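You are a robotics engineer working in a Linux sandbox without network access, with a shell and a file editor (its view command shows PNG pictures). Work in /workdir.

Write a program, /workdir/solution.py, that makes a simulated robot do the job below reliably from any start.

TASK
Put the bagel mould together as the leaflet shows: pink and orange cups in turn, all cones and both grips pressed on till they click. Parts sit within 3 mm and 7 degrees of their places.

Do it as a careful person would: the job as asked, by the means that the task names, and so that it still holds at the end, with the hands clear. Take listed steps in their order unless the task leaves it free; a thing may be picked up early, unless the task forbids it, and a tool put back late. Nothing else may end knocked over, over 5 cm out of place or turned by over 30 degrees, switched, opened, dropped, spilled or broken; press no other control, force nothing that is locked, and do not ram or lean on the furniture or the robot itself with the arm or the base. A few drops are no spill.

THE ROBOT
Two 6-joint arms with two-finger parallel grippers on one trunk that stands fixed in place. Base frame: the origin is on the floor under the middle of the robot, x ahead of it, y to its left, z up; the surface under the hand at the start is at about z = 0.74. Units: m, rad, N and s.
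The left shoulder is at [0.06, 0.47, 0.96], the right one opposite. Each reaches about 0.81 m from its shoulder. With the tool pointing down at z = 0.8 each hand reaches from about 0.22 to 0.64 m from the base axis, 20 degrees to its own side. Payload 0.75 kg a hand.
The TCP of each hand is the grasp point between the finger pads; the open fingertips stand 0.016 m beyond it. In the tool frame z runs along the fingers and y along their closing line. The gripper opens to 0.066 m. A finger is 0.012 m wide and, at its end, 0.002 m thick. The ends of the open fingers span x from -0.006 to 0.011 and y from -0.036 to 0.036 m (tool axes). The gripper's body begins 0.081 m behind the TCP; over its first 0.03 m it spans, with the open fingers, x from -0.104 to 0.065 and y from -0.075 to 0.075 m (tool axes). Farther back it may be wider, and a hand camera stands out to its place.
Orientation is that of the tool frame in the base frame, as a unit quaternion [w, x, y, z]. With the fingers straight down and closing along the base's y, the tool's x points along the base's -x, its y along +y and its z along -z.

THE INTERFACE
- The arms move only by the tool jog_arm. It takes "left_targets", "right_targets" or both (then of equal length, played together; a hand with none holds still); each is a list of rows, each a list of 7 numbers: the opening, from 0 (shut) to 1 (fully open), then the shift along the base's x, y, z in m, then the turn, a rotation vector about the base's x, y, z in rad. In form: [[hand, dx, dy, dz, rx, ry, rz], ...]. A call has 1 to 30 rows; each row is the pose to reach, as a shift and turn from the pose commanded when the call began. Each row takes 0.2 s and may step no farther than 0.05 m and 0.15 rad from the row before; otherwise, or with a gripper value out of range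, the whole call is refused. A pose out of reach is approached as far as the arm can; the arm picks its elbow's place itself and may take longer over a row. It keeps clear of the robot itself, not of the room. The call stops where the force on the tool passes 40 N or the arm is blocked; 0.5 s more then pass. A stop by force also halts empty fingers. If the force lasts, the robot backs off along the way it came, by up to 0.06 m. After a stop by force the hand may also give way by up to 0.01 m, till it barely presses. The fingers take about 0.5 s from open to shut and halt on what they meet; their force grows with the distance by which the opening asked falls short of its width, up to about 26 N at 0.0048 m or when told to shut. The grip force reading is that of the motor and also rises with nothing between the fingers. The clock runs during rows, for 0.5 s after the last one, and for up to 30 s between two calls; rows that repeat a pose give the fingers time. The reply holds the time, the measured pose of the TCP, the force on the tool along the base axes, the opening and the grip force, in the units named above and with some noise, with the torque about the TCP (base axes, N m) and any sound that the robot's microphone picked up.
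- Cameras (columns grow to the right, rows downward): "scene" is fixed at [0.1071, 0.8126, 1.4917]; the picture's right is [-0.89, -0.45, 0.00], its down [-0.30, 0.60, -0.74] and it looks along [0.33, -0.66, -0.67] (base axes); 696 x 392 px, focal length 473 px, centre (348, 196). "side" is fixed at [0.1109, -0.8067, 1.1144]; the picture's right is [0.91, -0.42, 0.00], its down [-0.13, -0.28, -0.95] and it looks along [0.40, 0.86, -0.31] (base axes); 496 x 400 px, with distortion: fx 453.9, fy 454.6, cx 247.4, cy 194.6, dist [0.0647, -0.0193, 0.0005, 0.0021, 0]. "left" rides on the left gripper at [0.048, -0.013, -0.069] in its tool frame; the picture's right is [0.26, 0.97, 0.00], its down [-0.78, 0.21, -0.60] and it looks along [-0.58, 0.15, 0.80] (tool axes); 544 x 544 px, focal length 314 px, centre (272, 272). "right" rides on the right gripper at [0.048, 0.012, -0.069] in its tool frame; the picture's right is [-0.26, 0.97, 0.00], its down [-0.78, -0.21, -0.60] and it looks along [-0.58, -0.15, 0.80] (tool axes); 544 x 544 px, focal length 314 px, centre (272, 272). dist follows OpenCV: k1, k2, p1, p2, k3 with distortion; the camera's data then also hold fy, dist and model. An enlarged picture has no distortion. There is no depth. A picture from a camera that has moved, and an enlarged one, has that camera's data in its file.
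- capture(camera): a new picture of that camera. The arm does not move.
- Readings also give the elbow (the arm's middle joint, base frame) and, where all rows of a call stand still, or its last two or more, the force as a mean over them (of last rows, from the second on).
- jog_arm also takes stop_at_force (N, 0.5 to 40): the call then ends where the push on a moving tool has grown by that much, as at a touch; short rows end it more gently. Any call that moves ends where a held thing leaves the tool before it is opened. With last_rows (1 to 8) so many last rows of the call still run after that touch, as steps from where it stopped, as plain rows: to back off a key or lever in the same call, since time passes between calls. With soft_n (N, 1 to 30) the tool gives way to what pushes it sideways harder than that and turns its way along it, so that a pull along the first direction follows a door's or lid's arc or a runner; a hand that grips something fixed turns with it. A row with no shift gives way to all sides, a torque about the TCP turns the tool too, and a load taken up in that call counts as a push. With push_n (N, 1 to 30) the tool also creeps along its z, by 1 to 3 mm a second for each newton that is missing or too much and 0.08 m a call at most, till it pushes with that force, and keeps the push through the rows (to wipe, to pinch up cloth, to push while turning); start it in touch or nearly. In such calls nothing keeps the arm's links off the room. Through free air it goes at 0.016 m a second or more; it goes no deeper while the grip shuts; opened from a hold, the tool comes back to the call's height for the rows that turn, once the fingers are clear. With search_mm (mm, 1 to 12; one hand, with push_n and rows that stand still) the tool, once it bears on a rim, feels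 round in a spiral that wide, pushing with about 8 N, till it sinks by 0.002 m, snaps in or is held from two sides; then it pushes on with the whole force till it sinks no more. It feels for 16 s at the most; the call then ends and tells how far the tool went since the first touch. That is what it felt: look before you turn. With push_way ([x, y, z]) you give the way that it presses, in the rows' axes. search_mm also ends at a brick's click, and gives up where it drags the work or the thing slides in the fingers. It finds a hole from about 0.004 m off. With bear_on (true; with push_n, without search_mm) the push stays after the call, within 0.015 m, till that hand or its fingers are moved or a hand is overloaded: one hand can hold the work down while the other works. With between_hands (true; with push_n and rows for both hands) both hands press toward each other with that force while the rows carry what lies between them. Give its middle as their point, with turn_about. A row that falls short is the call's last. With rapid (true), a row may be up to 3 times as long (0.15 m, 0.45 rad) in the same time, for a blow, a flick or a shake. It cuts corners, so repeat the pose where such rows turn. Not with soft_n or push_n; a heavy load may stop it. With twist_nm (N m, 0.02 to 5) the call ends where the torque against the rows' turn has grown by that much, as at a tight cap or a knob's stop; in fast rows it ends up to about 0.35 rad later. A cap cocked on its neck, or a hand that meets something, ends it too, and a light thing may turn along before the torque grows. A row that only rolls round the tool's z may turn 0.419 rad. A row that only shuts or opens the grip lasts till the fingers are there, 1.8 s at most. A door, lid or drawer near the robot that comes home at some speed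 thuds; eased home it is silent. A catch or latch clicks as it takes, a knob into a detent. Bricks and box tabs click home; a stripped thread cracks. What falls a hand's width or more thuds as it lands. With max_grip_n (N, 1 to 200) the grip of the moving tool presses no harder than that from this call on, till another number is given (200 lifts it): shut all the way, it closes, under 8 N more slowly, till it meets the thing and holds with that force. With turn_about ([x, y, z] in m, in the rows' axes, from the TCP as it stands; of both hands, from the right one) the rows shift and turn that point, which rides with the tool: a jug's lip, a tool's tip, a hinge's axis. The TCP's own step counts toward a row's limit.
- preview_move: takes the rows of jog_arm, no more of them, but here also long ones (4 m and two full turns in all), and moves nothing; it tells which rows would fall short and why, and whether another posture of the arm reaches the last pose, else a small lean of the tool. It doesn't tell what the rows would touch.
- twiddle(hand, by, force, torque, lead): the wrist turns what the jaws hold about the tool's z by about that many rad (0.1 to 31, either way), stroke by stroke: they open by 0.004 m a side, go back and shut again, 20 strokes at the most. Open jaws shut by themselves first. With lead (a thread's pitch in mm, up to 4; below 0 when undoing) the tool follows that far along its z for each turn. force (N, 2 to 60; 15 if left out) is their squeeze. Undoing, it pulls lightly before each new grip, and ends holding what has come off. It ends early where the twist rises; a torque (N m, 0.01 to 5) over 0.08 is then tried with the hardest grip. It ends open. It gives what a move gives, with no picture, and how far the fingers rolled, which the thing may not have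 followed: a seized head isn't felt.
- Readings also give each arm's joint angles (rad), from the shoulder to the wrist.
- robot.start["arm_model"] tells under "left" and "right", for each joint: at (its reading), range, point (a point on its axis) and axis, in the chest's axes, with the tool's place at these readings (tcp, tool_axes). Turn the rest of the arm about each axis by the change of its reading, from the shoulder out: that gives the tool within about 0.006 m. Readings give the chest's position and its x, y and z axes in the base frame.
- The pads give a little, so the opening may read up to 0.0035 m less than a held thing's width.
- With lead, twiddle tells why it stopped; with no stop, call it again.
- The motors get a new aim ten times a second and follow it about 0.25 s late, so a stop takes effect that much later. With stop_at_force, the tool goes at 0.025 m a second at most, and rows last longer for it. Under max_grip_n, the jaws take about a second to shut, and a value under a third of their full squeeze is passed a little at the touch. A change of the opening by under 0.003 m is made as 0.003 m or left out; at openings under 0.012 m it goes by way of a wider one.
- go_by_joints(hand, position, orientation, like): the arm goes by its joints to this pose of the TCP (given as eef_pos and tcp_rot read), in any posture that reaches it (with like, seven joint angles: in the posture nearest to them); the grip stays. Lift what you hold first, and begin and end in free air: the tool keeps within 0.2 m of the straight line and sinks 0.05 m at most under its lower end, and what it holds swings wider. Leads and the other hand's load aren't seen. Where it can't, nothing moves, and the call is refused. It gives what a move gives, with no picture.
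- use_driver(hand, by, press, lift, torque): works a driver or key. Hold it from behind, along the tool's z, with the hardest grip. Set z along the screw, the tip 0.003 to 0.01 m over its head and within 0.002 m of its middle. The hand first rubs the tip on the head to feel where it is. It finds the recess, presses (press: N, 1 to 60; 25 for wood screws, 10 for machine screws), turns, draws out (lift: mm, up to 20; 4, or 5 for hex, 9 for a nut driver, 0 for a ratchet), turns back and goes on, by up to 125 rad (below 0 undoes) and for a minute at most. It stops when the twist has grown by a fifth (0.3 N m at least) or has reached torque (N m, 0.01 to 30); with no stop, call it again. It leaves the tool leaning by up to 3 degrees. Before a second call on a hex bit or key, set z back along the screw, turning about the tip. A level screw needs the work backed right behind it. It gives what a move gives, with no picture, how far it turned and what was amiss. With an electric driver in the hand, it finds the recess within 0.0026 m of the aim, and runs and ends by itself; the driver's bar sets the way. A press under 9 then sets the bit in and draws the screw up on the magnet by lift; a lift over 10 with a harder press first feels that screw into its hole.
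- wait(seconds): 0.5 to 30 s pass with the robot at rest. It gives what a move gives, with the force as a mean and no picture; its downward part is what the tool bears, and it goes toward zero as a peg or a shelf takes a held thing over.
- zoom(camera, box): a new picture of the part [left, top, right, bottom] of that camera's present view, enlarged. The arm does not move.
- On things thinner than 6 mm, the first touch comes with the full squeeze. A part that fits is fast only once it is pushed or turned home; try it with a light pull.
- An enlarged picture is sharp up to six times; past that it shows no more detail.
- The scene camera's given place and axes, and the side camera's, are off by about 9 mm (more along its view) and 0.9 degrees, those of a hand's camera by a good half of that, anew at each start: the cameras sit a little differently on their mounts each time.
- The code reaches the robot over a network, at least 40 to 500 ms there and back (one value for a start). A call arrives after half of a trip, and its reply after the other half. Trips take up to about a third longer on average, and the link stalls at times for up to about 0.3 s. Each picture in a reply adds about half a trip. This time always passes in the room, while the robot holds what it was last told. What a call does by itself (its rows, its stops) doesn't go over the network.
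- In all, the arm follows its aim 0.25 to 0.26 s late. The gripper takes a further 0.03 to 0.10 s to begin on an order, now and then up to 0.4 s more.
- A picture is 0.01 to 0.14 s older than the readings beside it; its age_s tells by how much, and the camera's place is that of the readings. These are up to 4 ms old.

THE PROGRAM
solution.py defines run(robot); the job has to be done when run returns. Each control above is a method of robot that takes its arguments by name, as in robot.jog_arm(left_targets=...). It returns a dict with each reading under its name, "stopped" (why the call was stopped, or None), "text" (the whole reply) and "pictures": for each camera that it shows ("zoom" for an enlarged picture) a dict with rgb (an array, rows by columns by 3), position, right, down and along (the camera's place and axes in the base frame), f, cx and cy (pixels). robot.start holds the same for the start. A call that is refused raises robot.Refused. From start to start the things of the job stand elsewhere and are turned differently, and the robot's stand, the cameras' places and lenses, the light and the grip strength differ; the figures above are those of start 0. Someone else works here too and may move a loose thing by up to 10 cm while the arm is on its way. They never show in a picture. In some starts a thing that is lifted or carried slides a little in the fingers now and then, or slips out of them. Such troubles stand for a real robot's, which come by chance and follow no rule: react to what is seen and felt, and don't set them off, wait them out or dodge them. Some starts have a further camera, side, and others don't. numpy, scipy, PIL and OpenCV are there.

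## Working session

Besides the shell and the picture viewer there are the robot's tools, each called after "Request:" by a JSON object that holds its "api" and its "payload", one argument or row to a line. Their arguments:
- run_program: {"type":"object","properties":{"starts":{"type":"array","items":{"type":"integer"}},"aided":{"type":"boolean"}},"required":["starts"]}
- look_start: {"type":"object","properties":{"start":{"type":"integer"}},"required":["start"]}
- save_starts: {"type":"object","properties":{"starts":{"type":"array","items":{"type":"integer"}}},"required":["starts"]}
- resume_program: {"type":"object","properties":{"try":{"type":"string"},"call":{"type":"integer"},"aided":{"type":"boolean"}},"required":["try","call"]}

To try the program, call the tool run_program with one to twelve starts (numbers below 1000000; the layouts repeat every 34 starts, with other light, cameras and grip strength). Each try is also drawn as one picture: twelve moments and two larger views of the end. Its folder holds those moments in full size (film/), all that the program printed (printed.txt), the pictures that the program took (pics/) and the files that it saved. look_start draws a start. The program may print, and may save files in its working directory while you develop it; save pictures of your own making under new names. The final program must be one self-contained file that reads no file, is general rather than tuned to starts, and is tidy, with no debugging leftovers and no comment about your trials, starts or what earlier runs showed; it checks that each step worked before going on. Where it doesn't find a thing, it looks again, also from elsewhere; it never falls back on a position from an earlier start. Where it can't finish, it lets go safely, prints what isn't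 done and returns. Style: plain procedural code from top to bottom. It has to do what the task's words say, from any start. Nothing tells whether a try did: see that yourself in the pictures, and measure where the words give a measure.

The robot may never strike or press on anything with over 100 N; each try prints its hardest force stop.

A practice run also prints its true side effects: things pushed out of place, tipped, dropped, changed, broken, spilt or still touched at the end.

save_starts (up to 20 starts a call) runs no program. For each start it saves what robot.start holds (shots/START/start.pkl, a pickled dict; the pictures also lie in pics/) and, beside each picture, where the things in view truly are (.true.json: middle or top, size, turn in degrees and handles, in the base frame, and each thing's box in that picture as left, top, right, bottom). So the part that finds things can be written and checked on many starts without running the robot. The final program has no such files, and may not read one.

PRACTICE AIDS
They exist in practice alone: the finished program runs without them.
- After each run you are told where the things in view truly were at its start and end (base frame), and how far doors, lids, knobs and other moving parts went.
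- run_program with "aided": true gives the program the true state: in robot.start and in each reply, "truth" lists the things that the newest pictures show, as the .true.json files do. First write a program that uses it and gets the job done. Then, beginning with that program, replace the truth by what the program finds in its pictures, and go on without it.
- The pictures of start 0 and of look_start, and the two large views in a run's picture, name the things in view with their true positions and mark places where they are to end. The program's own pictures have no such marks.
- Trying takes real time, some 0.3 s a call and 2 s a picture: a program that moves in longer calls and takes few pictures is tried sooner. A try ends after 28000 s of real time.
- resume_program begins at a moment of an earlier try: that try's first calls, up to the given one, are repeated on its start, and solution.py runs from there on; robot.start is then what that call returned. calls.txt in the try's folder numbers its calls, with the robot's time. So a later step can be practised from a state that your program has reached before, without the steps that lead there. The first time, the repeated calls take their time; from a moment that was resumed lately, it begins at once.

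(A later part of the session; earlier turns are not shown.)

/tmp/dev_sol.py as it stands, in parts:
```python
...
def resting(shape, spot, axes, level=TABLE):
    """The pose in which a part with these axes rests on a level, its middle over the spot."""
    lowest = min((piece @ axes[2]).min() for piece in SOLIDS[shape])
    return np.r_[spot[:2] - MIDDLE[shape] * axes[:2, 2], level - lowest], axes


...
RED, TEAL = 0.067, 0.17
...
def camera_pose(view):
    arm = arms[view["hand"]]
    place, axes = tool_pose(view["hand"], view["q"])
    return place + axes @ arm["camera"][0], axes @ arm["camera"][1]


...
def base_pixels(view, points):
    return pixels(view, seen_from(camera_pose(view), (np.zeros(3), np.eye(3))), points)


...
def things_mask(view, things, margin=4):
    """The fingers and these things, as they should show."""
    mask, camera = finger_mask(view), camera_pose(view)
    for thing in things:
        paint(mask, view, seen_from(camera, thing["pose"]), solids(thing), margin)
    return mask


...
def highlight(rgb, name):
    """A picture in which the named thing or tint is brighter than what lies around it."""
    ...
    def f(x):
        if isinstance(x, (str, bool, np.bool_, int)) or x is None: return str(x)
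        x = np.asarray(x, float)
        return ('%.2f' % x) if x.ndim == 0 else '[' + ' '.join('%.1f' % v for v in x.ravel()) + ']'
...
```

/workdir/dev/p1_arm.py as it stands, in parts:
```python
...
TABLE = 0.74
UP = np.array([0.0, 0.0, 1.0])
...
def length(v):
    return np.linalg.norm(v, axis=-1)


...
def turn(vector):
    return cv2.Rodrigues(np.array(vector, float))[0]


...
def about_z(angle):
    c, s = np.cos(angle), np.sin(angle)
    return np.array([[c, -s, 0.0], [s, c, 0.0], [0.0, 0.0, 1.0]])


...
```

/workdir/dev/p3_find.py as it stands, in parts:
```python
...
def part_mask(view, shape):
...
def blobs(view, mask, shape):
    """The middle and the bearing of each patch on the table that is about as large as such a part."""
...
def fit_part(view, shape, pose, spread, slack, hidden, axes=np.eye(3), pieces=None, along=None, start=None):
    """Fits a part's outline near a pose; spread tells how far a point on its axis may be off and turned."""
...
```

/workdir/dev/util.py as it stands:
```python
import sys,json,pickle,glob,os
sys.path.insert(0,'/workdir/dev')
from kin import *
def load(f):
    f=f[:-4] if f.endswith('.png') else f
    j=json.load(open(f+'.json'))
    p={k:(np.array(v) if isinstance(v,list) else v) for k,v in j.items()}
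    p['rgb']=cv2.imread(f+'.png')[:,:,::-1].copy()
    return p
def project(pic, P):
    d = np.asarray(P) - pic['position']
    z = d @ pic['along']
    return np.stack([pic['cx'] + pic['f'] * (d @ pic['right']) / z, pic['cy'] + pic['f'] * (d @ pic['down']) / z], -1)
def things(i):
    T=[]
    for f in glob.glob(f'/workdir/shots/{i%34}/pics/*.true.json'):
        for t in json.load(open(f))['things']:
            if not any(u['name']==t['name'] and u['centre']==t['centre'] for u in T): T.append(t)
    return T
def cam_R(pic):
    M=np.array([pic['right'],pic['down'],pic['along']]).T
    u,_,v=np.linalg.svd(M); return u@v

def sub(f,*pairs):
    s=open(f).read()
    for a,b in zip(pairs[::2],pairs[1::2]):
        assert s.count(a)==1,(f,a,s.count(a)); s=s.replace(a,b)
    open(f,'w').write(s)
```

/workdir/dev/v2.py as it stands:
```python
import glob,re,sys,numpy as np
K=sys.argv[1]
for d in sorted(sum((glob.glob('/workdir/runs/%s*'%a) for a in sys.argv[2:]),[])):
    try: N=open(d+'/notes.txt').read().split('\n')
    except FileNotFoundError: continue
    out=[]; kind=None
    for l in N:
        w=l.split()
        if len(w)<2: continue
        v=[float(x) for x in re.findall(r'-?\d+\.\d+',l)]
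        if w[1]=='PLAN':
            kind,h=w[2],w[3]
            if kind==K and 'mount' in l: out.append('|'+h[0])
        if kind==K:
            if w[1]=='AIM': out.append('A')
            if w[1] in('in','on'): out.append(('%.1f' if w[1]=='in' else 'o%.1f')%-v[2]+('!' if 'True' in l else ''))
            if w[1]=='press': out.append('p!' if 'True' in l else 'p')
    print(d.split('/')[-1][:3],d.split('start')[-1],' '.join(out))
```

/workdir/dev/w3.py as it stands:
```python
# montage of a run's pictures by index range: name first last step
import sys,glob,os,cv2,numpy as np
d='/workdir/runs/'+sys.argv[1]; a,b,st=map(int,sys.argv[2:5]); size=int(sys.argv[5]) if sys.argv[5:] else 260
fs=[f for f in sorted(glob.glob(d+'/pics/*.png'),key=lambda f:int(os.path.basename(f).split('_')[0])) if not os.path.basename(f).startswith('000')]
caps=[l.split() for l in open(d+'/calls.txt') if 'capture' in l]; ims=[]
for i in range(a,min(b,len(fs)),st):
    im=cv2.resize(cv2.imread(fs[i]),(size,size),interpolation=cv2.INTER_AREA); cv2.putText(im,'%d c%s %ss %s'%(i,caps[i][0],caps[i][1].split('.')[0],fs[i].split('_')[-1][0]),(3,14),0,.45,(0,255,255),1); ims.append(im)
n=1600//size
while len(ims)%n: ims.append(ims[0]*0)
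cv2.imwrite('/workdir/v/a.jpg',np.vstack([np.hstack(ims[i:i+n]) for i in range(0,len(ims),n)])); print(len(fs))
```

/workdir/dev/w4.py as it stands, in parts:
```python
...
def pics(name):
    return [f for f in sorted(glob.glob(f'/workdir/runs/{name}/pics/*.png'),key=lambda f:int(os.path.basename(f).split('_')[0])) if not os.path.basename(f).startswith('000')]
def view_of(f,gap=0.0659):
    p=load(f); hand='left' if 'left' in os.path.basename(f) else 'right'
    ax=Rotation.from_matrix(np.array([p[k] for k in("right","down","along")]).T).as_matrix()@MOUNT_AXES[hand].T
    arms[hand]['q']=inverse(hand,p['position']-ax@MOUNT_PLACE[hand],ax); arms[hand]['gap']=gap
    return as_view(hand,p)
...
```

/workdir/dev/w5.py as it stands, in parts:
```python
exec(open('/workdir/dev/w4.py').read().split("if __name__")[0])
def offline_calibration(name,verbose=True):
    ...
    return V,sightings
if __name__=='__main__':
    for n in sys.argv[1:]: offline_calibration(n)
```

```bash
cd /workdir/dev; python3 v2.py grip 012 014 015 017 018 | cut -c1-260; python3 v4.py 015 016 017 018 020 021 022;  python3 v4.py 016 020 021 022
```

```text
012 1 |r 10.2 9.2 9.5 8.4 3.1 o2.3 p! |l 6.2 4.9 o0.6 p!
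012 11 |r 10.0 9.5 10.0 10.2 10.1 9.0 8.9 4.6 o1.8 p! |l 11.7 11.9 10.6 9.6 9.3 8.7 10.3 9.7 5.3 o3.8 p p p p p p!
012 16 |r 8.7 8.4 9.5 8.4 9.1 7.9 8.9 9.5 4.9 o0.9 p! |l 7.0 4.9 o2.0 p!
012 17 |r 5.7 o1.4! |l 7.7 4.7 o0.9 p!
012 19 |r 5.1 o0.2 p p p! |l 5.7 o1.4 p p p!
012 21 |r 5.8 o1.5 p! |l 7.4 4.1 o2.0 p!
012 22 |r 6.0 o2.4 p p p! |l 5.7 o2.0 p p p!
012 4 |r 8.1 1.2 o1.2 p p p p p p p! |l 8.0 7.8 6.3 4.6 o0.7 p p p!
012 5 |r 8.4 8.4 12.4 9.8 11.4 7.5 10.2 9.9 8.7 8.7 10.5 8.0 9.3 8.8 11.4 8.0 9.5 6.7 o0.6 p! |l 6.8 4.0 o0.5 p p p!
012 58 |r 8.2 7.1 8.2 7.9 9.2 7.6 6.0 o1.4 p p p! |l 8.3 5.6 o1.1 p!
012 8 |r 10.4 3.5 o2.5 p! |l 6.9 6.1 o2.9 p p!
012 9 |r 9.4 9.9 8.8 9.4 9.0 9.0 9.9 9.9 9.1 9.1 8.9 8.9 9.1 9.1 8.6 1.8 o1.2 p p p p p p! |l 6.2 5.0 o2.1 p p p!
014 23 |r A 9.5 9.8 A 9.6 8.7 A 10.0 8.8 A 8.4 3.5 o1.4 p p p! |l A 7.3 2.4 o1.8 p p!
014 26 |r A 7.3 5.2 o0.5 p! |l A 8.6 4.1 o1.7 p p p!
014 29 |r A 8.9 8.9 A 9.2 1.7 o2.2 p p! |l A 9.1 8.9 A 8.4 5.7 o0.8 p p!
014 37 |l |l A 4.7 o0.7 p! |r A 5.5 o1.8 p p p!
014 39 |r A 5.8 o2.9 p p p p p p p! |l A 8.5 5.2 o1.2 p p!
014 40 |r A A 8.4 8.4 A 9.1 8.9 A 9.5 8.5 A 7.9 1.5 o1.6 p p p! |l A 9.0 9.0 A 6.7 5.6 o0.9 p!
014 43 |r A 5.2 o3.2 p p p p p p! |l A 9.1 1.4 o1.1 p p p p p p!
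014 45 |r A 9.9 9.3 A 10.0 3.3 o3.2 p p! |l |l A A A 8.3 8.6 A 9.8 9.7 A 8.2 1.8 o1.0 p p p p p p!
014 46 |r A 7.0 5.3 o1.7 p p! |l A 5.9 o0.8 p!
014 50 |r A 5.6 o2.0 p p p! |l A 8.9 2.8 o2.5 p p p p!
014 52 |r A 4.1 o1.5 p p p! |l A 5.1 o0.7 p p!
014 61 |r A 7.4 1.0 o1.5 p p p p p p! |l A 8.6 2.7 o2.3 p p p!
015 12 |r |r A 6.0 4.8 o2.1 p p! |l A 9.9 9.9 A 9.5 9.3 A 9.8 8.8 A 9.9 9.9 A 10.2 9.0 A 9.3 8.9 A 10.9 9.7 A 9.7 9.3 A 9.5 9.5 |l A 9.8 9.4 A 9.5 9.5 A 10.1 10.5 A 9.9 9.7 A 9.5 9.5 A 10.0 9.1 A 10.2 10.2 A A 10.0 10.1 |l A 8.4 7.9 A 8.2 8.6 A 8.5 8.0 A 10.0 
015 16 |r |r A 9.6 2.6 o2.3 p p! |l A 6.0 o1.7 p p!
015 18 |r |r |r A 8.0 6.8 o2.4 p! |l |l |l |l |l |l |l |l |l |l |l
015 26 |r |r A A 15.3 16.7 A 19.6 19.6 |r A 7.6 4.5 o0.8 p p!
015 5 |r |r A A A 14.9 16.0 |r A 14.5 13.4 A 14.2 14.0 A A A A 16.0 16.3 |r A 15.1 15.5 A 15.1 14.2 A 12.7 13.7 |r |r |r A 16.2 16.4 A 15.4 11.5 A 16.0 16.6 |r |r A 16.2 15.3 A 14.8 14.6 A 12.8 12.2 A A 15.1 15.1 A 15.2 15.6 |r A 16.2 16.0 A A 15.6 11.7 A 16.5
015 6 |r |r A 5.8 o1.3 p! |l A 5.4 o1.3 p!
232 0.28879310344827586
l outward is across -1 71 ok 0.27 across ok/fail 0.07 0.17
l outward is across 1 59 ok 0.17 across ok/fail 0.09 -0.03
r outward is across -1 28 ok 0.54 across ok/fail 0.05 0.93
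r outward is across 1 74 ok 0.31 across ok/fail 0.19 -1.16
none 118.4 [-0.09  0.04  0.94  0.97  1.07]
hand 118.0 [0.18 0.01 0.96 0.98 1.06]
out 117.9 [0.21 0.03 0.95 0.98 1.08]
same 115.8 [0.4  0.07 0.86 0.85 1.18]
94 0.6276595744680851
l outward is across -1 18 ok 0.94 across ok/fail 0.11 0.14
l outward is across 1 17 ok 0.53 across ok/fail 0.09 0.1
r outward is across -1 18 ok 0.72 across ok/fail 0.13 -0.57
r outward is across 1 41 ok 0.49 across ok/fail 0.21 -0.4
none 55.1 [-0.07  0.12  1.61  0.57  1.23]
hand 53.0 [0.5  0.07 1.48 0.76 1.56]
out 54.3 [0.27 0.11 1.5  0.35 1.23]
same 51.8 [0.63 0.18 1.53 0.82 1.64]
```

```bash
cd /workdir/dev; cat > v5.py <<'E'
import glob,re,sys,numpy as np
R=[]
for d in sorted(sum((glob.glob('/workdir/runs/%s*'%a) for a in sys.argv[1:]),[])):
    try: N=open(d+'/notes.txt').read().split('\n')
    except FileNotFoundError: continue
    kind=None; cones=[]; n=0
    for l in N:
        w=l.split()
        if len(w)<2: continue
        v=[float(x) for x in re.findall(r'-?\d+\.\d+',l)]
        if w[1]=='PLAN': kind,h=w[2],w[3]; n=0; lean=v[3]
        if w[1]=='AIM' and kind=='cone': cones.append(v[3:5])
        if kind=='grip' and cones:
            if w[1]=='AIM':
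                n+=1; hd=v[-2]; ax=np.array([np.cos(v[-1]),np.sin(v[-1])]); ax*=np.sign(ax@(np.array(v[3:5])-np.mean(cones,0)))
                al=np.array([np.cos(hd),np.sin(hd)]); ac=np.array([al[1],-al[0]])
            if w[1]=='sits' and w[2]=='grip' and n:
                m=np.array(v[:2]); R.append([h=='right',np.sign(ac@ax),m@al,m@ac,v[2],v[5],n,lean,hd,int(d.split('start')[-1])]); n=0
R=np.array(R,float); np.set_printoptions(linewidth=200,suppress=True,precision=2)
for h in (0,1):
    for s in (-1,1):
        k=(R[:,0]==h)&(R[:,1]==s); print('lr'[h],s,k.sum(),'along, across, z, yaw',R[k,2:6].mean(0),R[k,2:6].std(0))
print(R[R[:,6]>2])
E
python3 v5.py 014 016 020 021 022
```

```text
l -1 26 along, across, z, yaw [0.05 0.23 0.22 0.44] [0.19 0.44 0.23 6.98]
l 1 12 along, across, z, yaw [-0.22 -0.32  0.61  1.18] [0.18 0.3  0.46 5.52]
r -1 19 along, across, z, yaw [-0.17  0.3   0.31  3.56] [0.29 0.38 0.68 8.47]
r 1 26 along, across, z, yaw [-0.19 -0.23  0.17 -1.45] [0.19 0.4  0.42 8.03]
[[  1.     1.    -0.02  -0.6   -0.2   -6.4    4.     0.45  -0.03  23.  ]
 [  1.     1.    -0.51  -0.29   0.2   -9.2    5.     0.    -0.02  40.  ]
 [  0.    -1.    -0.21   0.08   0.3   11.5    5.     0.45   0.12  45.  ]
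 [  1.     1.    -0.09   0.11  -0.1   13.4    4.     0.25  -0.1  124.  ]
 [  0.     1.    -0.15  -0.4    0.8    2.9    7.    -0.8    2.   130.  ]
 [  0.     1.    -0.08  -0.7    0.4    4.4    4.     0.    -3.11 131.  ]
 [  1.     1.    -0.68   0.19   0.6   -6.8    4.    -0.3   -1.99 132.  ]
 [  1.    -1.    -0.26   0.99  -1.2    5.8    4.     0.    -3.08 137.  ]]
```

```bash
cd /workdir/dev; python3 w3.py 024_start147 232 304 2 260; grep -i "grip" ../runs/015_start*/printed.txt | head
```

```text
377
../runs/015_start12/printed.txt:Not done: these seats are empty: cone, grip
../runs/015_start18/printed.txt:Not done: these seats are empty: orange, cone, grip
../runs/015_start26/printed.txt:Not done: these seats are empty: grip
../runs/015_start5/printed.txt:Not done: these seats are empty: cone, grip
```

View /workdir/v/a.jpg

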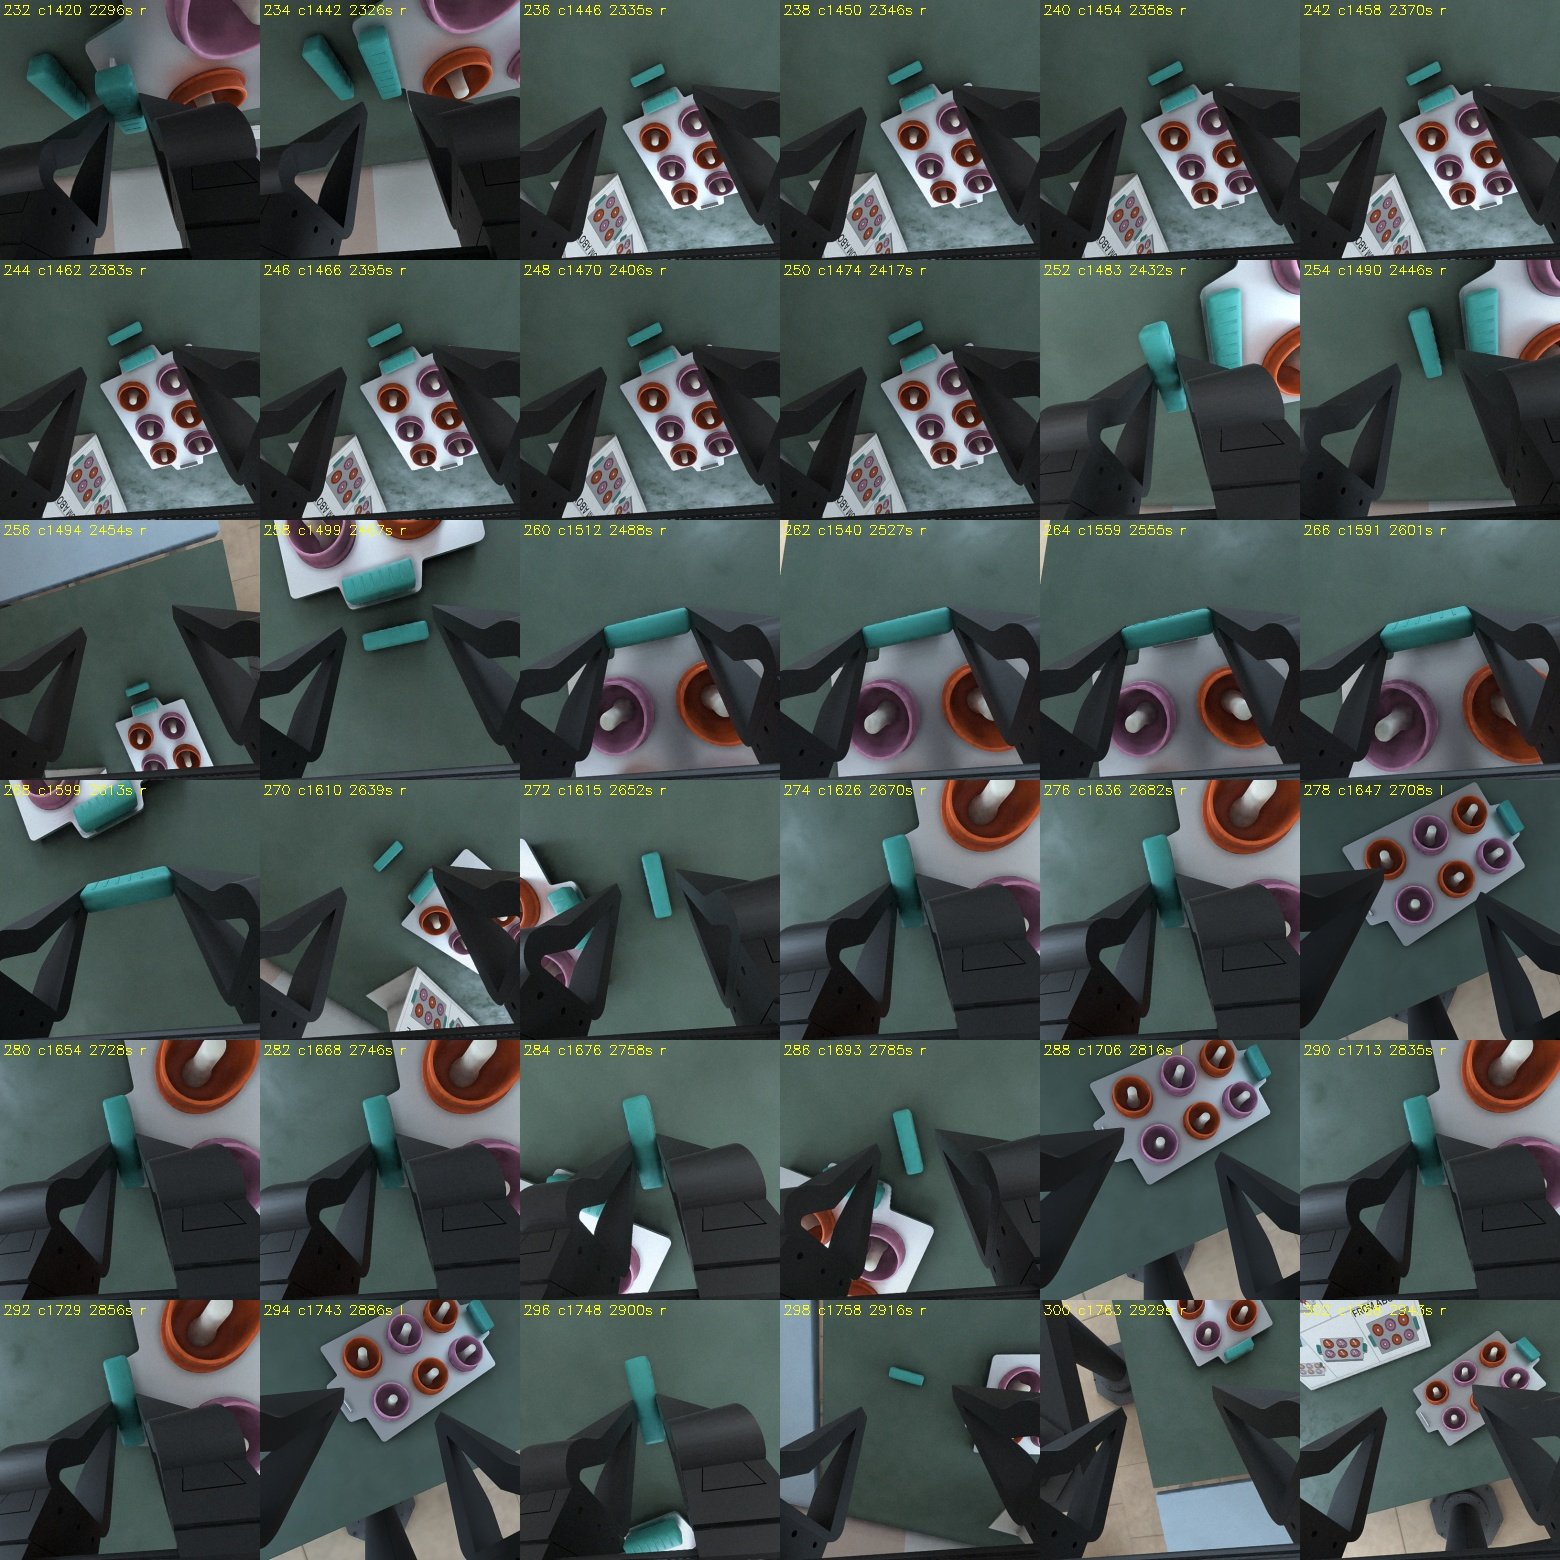

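```bash
cd /workdir/dev; cat > v6.py <<'E'
exec(open('/workdir/dev/w5.py').read().split("if __name__=='__main__':\n    for n")[0])
name=sys.argv[1]; V,_=offline_calibration(name); fs=pics(name); SIDEWAYS=turn([np.pi/2,0,0]); ims=[]
for i in map(int,sys.argv[2:]):
    v=view_of(fs[i],0.042 if i>16 else .0659); hidden=things_mask(v,[])
    for spot,yaw in blobs(v,part_mask(v,'grip'),'grip'):
        yaw=(yaw+np.pi/2)%np.pi-np.pi/2
        A=[about_z(yaw),about_z(yaw)@SIDEWAYS,about_z(yaw+np.pi)@SIDEWAYS,about_z(yaw)@SIDEWAYS@SIDEWAYS]
        F=[fit_part(v,'grip',resting('grip',spot,a),[0.006,0.006,0.002,1e-4,1e-4,0.3],0.005,hidden) for a in A]
        print(i,v['hand'][0],(spot[:2]*1000).round(),'%.2f'%yaw,'d %.2f'%length(spot+TABLE*UP-camera_pose(v)[0]),' | '.join('%.2f z%.1f'%(f['share'],f['x'][2]*1000) for f in F),'%.2f'%F[0]['sight'])
        if length(spot+TABLE*UP-camera_pose(v)[0])<.2:
            c=base_pixels(v,spot+.75*UP); ims.append(cv2.resize(np.clip(cv2.getRectSubPix(v['rgb'][:,:,::-1].copy(),(170,170),tuple(map(float,c)))*1.4,0,255).astype(np.uint8),(400,400),interpolation=cv2.INTER_CUBIC)); cv2.putText(ims[-1],str(i),(4,20),0,.7,(0,255,255),2)
while len(ims)%4: ims.append(ims[0]*0)
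if ims: cv2.imwrite('/workdir/v/a.jpg',np.vstack([np.hstack(ims[i:i+4]) for i in range(0,len(ims),4)]))
E
python3 v6.py 024_start147 0 1 2 3 8 9 214 224 225 226 234 235 236 251 254 255 256 257 258 270 271 272 286 298 299 301
```

```text
024_start147 [ 554.  -102.5  756. ] 96.6 r0:2.4 r2:2.0 r3:1.2 l8:0.5 l9:0.6 l10:0.7 l11:0.4 r12:1.9 r13:6.5 r14:1.1 r15:0.7
   left [  6.   4.   1. -22.  29.  22.] [-0.2  1.7  2.5] [ 1.  -1.4 -3.3  0.9  3.9  3.5]
   right [ -1.  -3.   2.  32.   2. -44.] [ 0.2 -1.7  2.8] [  1.5   3.7 -11.4   9.8  -0.6   2.2]
0 r [ 611. -452.] 0.55 d 0.45 0.55 z0.0 | 0.42 z0.0 | 0.37 z0.0 | 0.56 z-0.0 0.69
1 r [ 354. -309.] -1.37 d 0.47 0.90 z-0.0 | 0.56 z0.1 | 0.52 z0.1 | 0.88 z-0.1 1.00
2 r [ 606. -448.] 1.30 d 0.53 0.00 z0.1 | 0.08 z-0.1 | 0.10 z-0.1 | 0.00 z0.0 0.00
2 r [ 353. -306.] -1.39 d 0.46 0.79 z-0.0 | 0.75 z0.2 | 0.74 z0.2 | 0.77 z-0.1 1.00
3 r [ 629. -437.] 0.21 d 0.57 0.98 z0.6 | 0.98 z0.3 | 0.98 z0.1 | 0.99 z0.3 0.54
9 l [ 617. -434.] 0.69 d 0.58 0.94 z1.9 | 0.54 z0.2 | 0.55 z-0.0 | 0.93 z1.5 1.00
214 r [ 352. -309.] -1.38 d 0.15 0.96 z-0.3 | 0.47 z0.5 | 0.47 z-1.1 | 0.96 z-2.2 1.00
225 r [ 626. -445.] 0.54 d 0.15 0.98 z0.4 | 0.18 z-0.3 | 0.48 z-0.9 | 0.98 z-1.6 1.00
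226 r [ 627. -445.] 0.53 d 0.14 0.97 z2.1 | 0.21 z-0.6 | 0.48 z-1.1 | 0.97 z0.0 1.00
234 r [ 567. -319.] 0.13 d 0.17 0.69 z-2.6 | 0.65 z1.7 | 0.84 z1.9 | 0.67 z-4.0 1.00
234 r [ 569. -271.] 0.19 d 0.16 0.30 z2.9 | 0.24 z-0.2 | 0.27 z0.0 | 0.37 z2.4 1.00
235 r [ 565. -318.] 0.19 d 0.15 0.48 z0.1 | 0.45 z0.4 | 0.51 z1.5 | 0.27 z0.6 1.00
235 r [ 549. -267.] 0.23 d 0.15 0.68 z4.1 | 0.70 z1.3 | 0.63 z2.4 | 0.82 z3.9 0.79
236 r [ 562. -315.] 0.18 d 0.29 0.57 z0.1 | 0.57 z0.1 | 0.59 z-0.0 | 0.58 z-0.1 1.00
236 r [ 552. -266.] 0.21 d 0.29 0.92 z0.5 | 0.53 z0.1 | 0.56 z0.1 | 0.95 z0.3 0.84
251 r [ 565. -318.] 0.19 d 0.15 0.50 z1.3 | 0.53 z0.9 | 0.54 z1.5 | 0.31 z0.8 1.00
251 r [ 547. -268.] 0.22 d 0.15 0.20 z1.8 | 0.41 z0.9 | 0.26 z1.5 | 0.20 z2.4 0.85
254 r [ 564. -315.] 0.19 d 0.15 0.51 z1.4 | 0.48 z0.8 | 0.56 z1.5 | 0.30 z1.1 1.00
254 r [ 546. -268.] 0.23 d 0.15 0.22 z1.9 | 0.34 z2.2 | 0.20 z0.4 | 0.25 z3.1 0.83
255 r [ 560. -313.] 0.20 d 0.28 0.56 z0.1 | 0.54 z-0.0 | 0.59 z-0.0 | 0.57 z-0.1 1.00
255 r [ 550. -266.] 0.21 d 0.29 0.78 z0.6 | 0.43 z0.3 | 0.46 z0.2 | 0.84 z0.5 1.00
256 r [ 560. -315.] 0.19 d 0.40 0.57 z-0.1 | 0.93 z-0.2 | 0.95 z-0.1 | 0.57 z-0.2 1.00
256 r [ 551. -266.] 0.23 d 0.41 0.86 z0.4 | 0.52 z0.3 | 0.48 z0.3 | 0.89 z0.4 1.00
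257 r [ 559. -313.] 0.19 d 0.43 0.65 z-0.0 | 0.91 z0.1 | 0.88 z0.2 | 0.64 z-0.1 1.00
257 r [ 551. -260.] 0.22 d 0.45 0.81 z0.8 | 0.58 z0.4 | 0.59 z0.5 | 0.85 z0.7 0.90
258 r [ 555. -315.] 0.18 d 0.15 0.55 z-0.1 | 0.43 z1.5 | 0.46 z1.0 | 0.54 z-0.1 0.72
258 r [ 543. -264.] 0.20 d 0.17 0.36 z2.6 | 0.57 z0.6 | 0.29 z1.0 | 0.37 z2.1 1.00
270 r [ 562. -352.] 0.00 d 0.29 0.57 z0.0 | 0.55 z-0.1 | 0.57 z-0.0 | 0.57 z-0.1 1.00
271 r [ 559. -277.] 0.18 d 0.34 0.56 z1.0 | 0.46 z0.7 | 0.50 z0.9 | 0.58 z1.0 1.00
272 r [ 558. -354.] 0.01 d 0.16 0.54 z2.2 | 0.38 z1.1 | 0.54 z-1.0 | 0.56 z0.8 1.00
286 r [ 541. -379.] -0.78 d 0.16 0.51 z1.5 | 0.66 z1.8 | 0.52 z0.5 | 0.55 z0.9 1.00
298 r [ 545. -459.] -1.57 d 0.29 0.52 z0.1 | 0.85 z0.5 | 0.82 z0.5 | 0.54 z-0.0 1.00
299 r [ 543. -459.] -1.54 d 0.42 0.57 z0.0 | 0.88 z0.0 | 0.90 z0.0 | 0.58 z-0.0 1.00
299 r [ 565. -323.] 0.29 d 0.42 0.81 z0.4 | 0.44 z0.2 | 0.44 z0.2 | 0.91 z0.4 0.69
```

View /workdir/v/a.jpg

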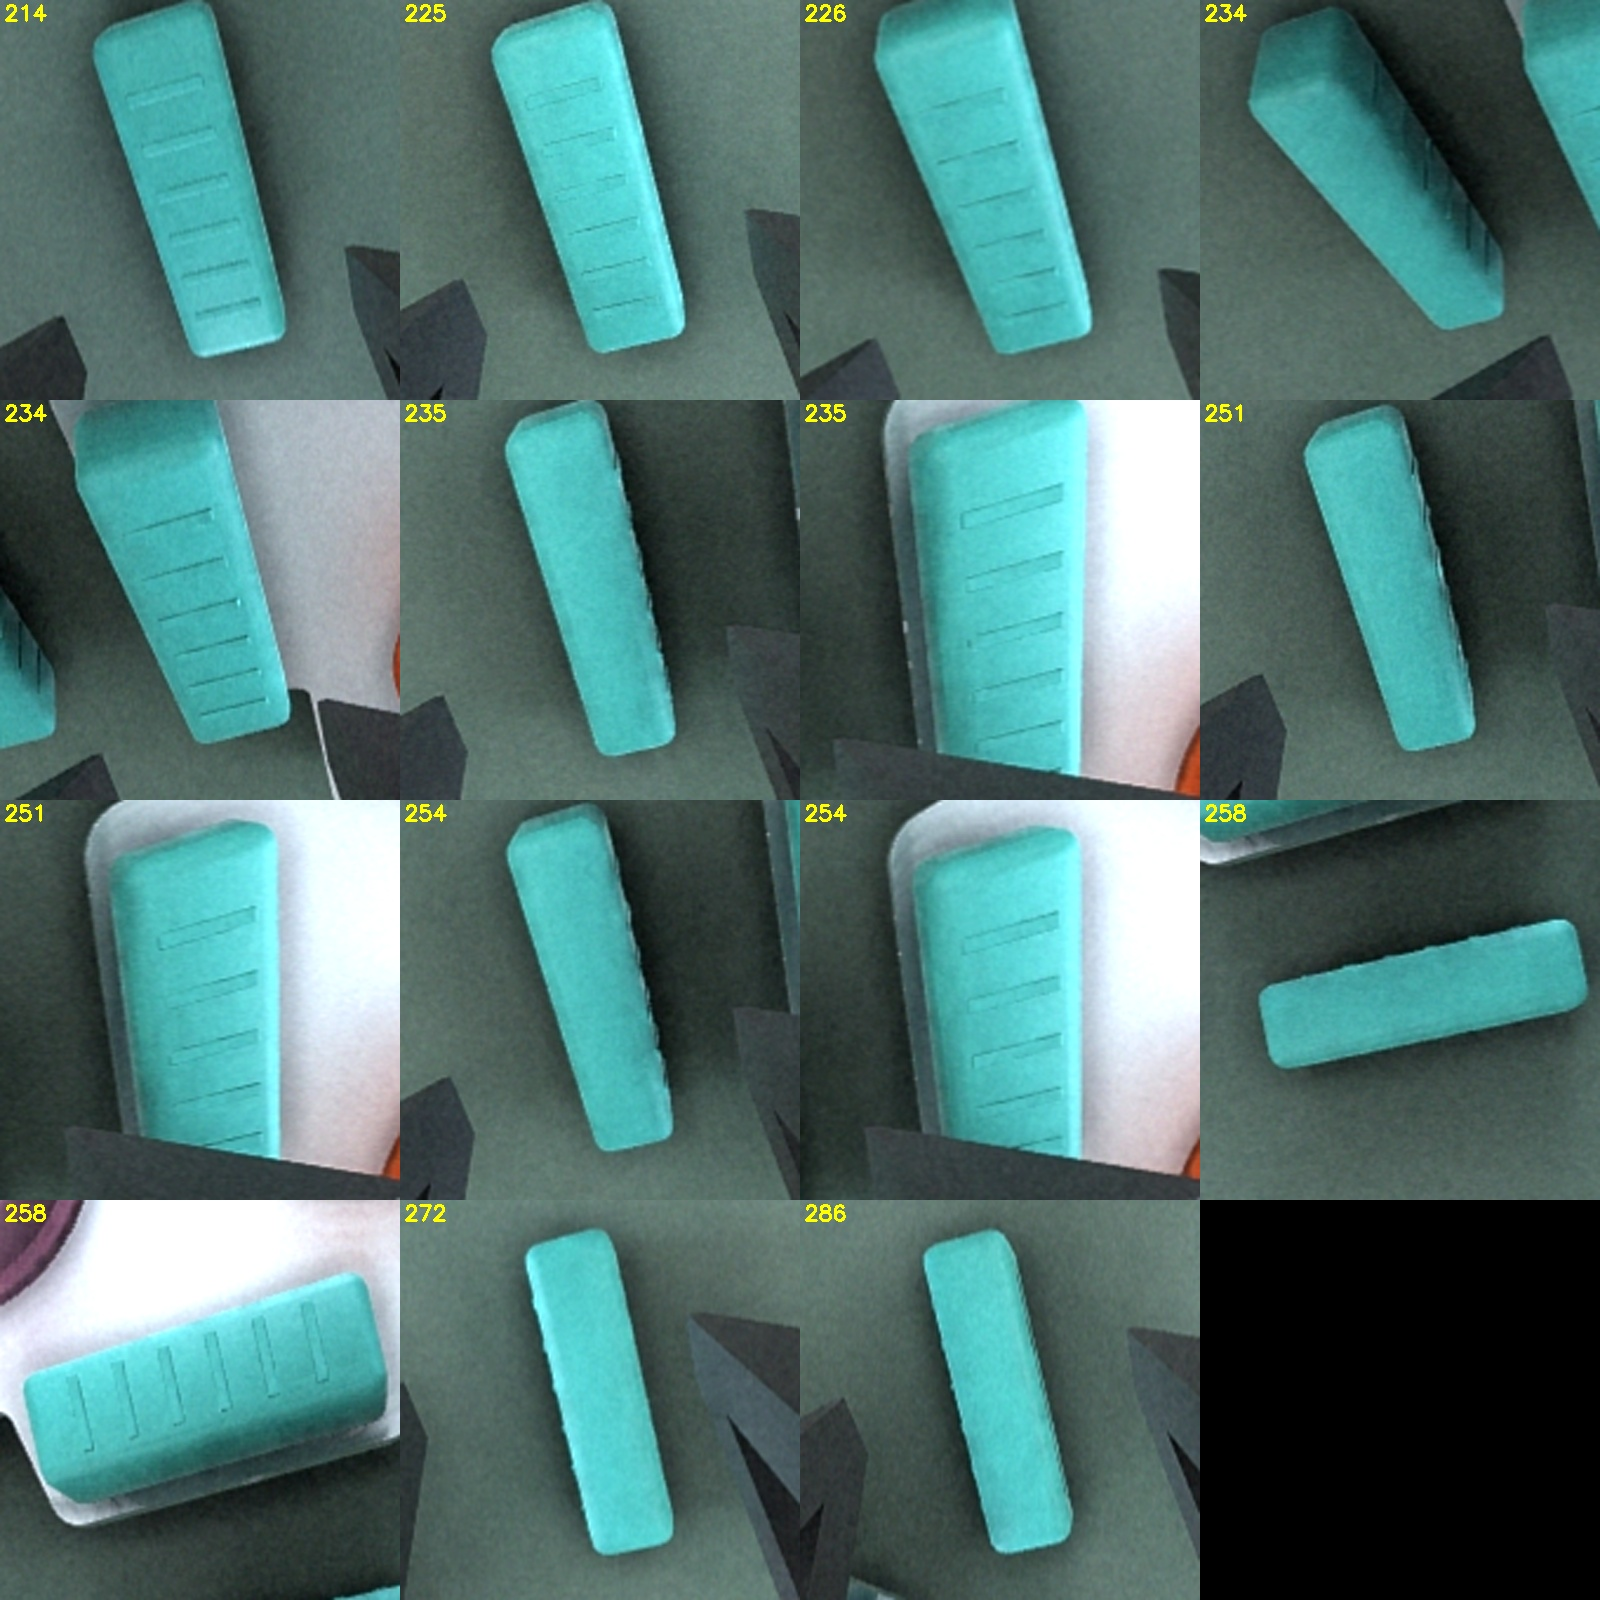

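```bash
cd /workdir/dev; python3 -c "
from util import *
print([t for t in things(1) if 'grip' in t['name']][:2])"; cat > v7.py <<'E'
# crops of teal blobs in pictures of a run
exec(open('/workdir/dev/w4.py').read().split("if __name__")[0])
ims=[]
for spec in sys.argv[1:]:
    name,a,b,st=spec.split(':'); fs=pics(name)
    for i in range(int(a),min(int(b),len(fs)),int(st)):
        rgb=load(fs[i])['rgb']; m=cv2.morphologyEx((highlight(rgb,'teal')>TEAL).astype(np.uint8),cv2.MORPH_CLOSE,np.ones((5,5)))
        n,l,s,c=cv2.connectedComponentsWithStats(m)
        for k in range(1,n):
            if 350<s[k,4]<20000:
                w=int(max(s[k,2:4])*1.25); im=cv2.resize(np.clip(cv2.getRectSubPix(rgb[:,:,::-1].copy(),(w,w),tuple(map(float,c[k])))*1.4,0,255).astype(np.uint8),(160,160),interpolation=cv2.INTER_CUBIC)
                cv2.putText(im,'%s:%d'%(name.split('start')[1],i),(2,12),0,.4,(0,255,255),1); ims.append(im)
print(len(ims)); ims=ims[:100]
while len(ims)%10: ims.append(ims[0]*0)
cv2.imwrite('/workdir/v/a.jpg',np.vstack([np.hstack(ims[i:i+10]) for i in range(0,len(ims),10)]))
E
for r in 015_start12 015_start18 015_start26 015_start5; do ls ../runs/$r/pics/*.png | wc -l; done; python3 v7.py 024_start147:224:225:1 024_start147:255:258:1 024_start147:297:377:2
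```

```text
[{'name': 'end grip', 'centre': [0.352, -0.271, 0.748], 'size': [0.02, 0.06, 0.016], 'yaw': 92.0, 'tilt': 0, 'foot_top_z': [0.74, 0.756], 'box': [296, 162, 320, 172]}, {'name': 'end grip', 'centre': [0.631, -0.356, 0.748], 'size': [0.02, 0.06, 0.016], 'yaw': -146.0, 'tilt': 0, 'foot_top_z': [0.74, 0.756], 'box': [220, 137, 229, 149]}]
339
371
174
313
52
```

View /workdir/v/a.jpg

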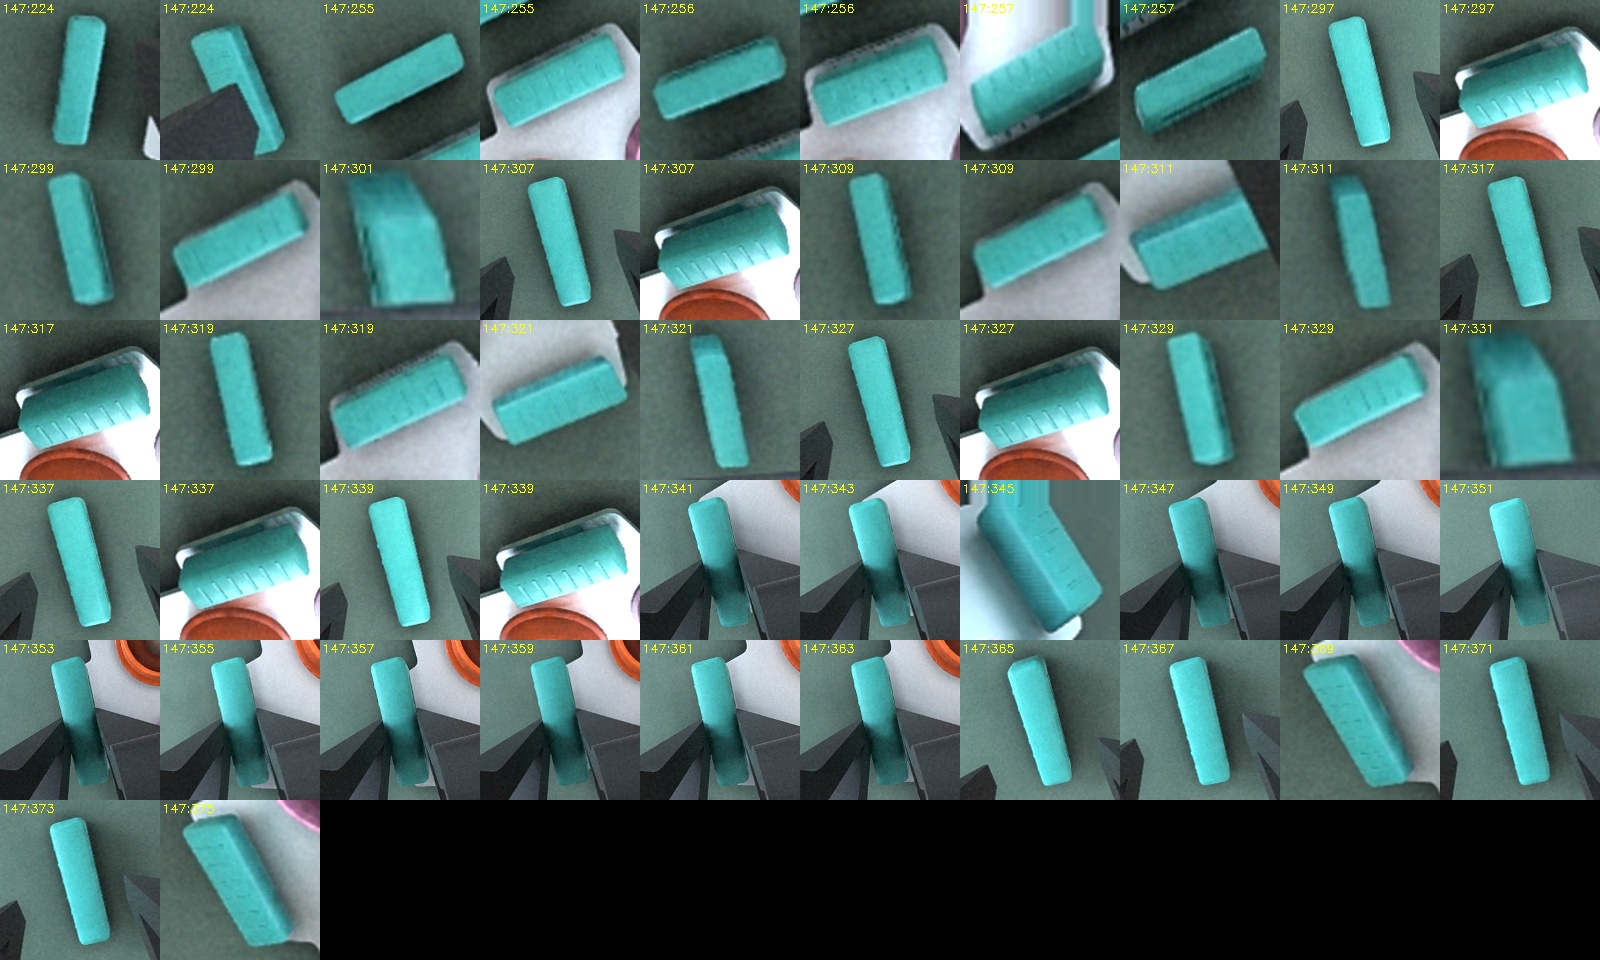

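```bash
cd /workdir/dev; for r in 015_start12 015_start18 015_start26 015_start5 015_start16 015_start6; do echo $r; grep -A12 "FORCED DROP grip" ../runs/$r/notes.txt | grep "FORCED\|PLAN\|gap\|seen" | cut -c1-120; done; python3 v7.py 015_start12:150:339:8 015_start18:200:371:8 015_start26:130:174:4 015_start5:150:313:8
```

```text
015_start12
682/1274s FORCED DROP grip 15.00
716/1357s PLAN grip right [323.5 47.4] (0.02, 0.25, 0.0) 1.99 mount [480.9 -76.9]
720/1368s seen [-0.0 -0.2 0.7] 0.88
725/1374s gap 18.50
015_start18
740/1431s FORCED DROP grip 0
774/1515s PLAN grip right [550.6 -130.5] (0.02, 0.45, -0.22) 3.04 stand [440.0 -240.0]
779/1532s seen [-2.5 -0.8 1.4] 0.75
015_start26
622/1040s FORCED DROP grip 30.00
630/1051s PLAN grip right [531.0 -386.2] (0.02, 0.25, 0.0) 1.09 mount [534.2 -268.6]
632/1054s seen [-0.3 0.6 0.8] 0.90
638/1062s gap 18.20
015_start5
841/1530s FORCED DROP grip 0
877/1614s PLAN grip right [572.2 -355.2] (0.02, 0.0, 0.0) 1.13 mount [520.5 -187.1]
881/1625s seen [-1.3 -0.6 -0.3] 0.82
015_start16
732/1473s FORCED DROP grip 30.00
766/1562s PLAN grip right [377.8 -358.4] (0.02, 0.25, 0.0) 1.12 mount [518.0 -89.1]
770/1572s seen [3.0 -2.4 0.9] 0.90
776/1580s gap 18.40
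015_start6
690/1234s FORCED DROP grip 50.00
726/1321s PLAN grip right [470.3 -413.2] (0.02, 0.25, 0.0) 1.08 mount [485.8 -215.0]
730/1331s seen [0.8 1.3 0.1] 0.85
737/1340s gap 18.20
89
```

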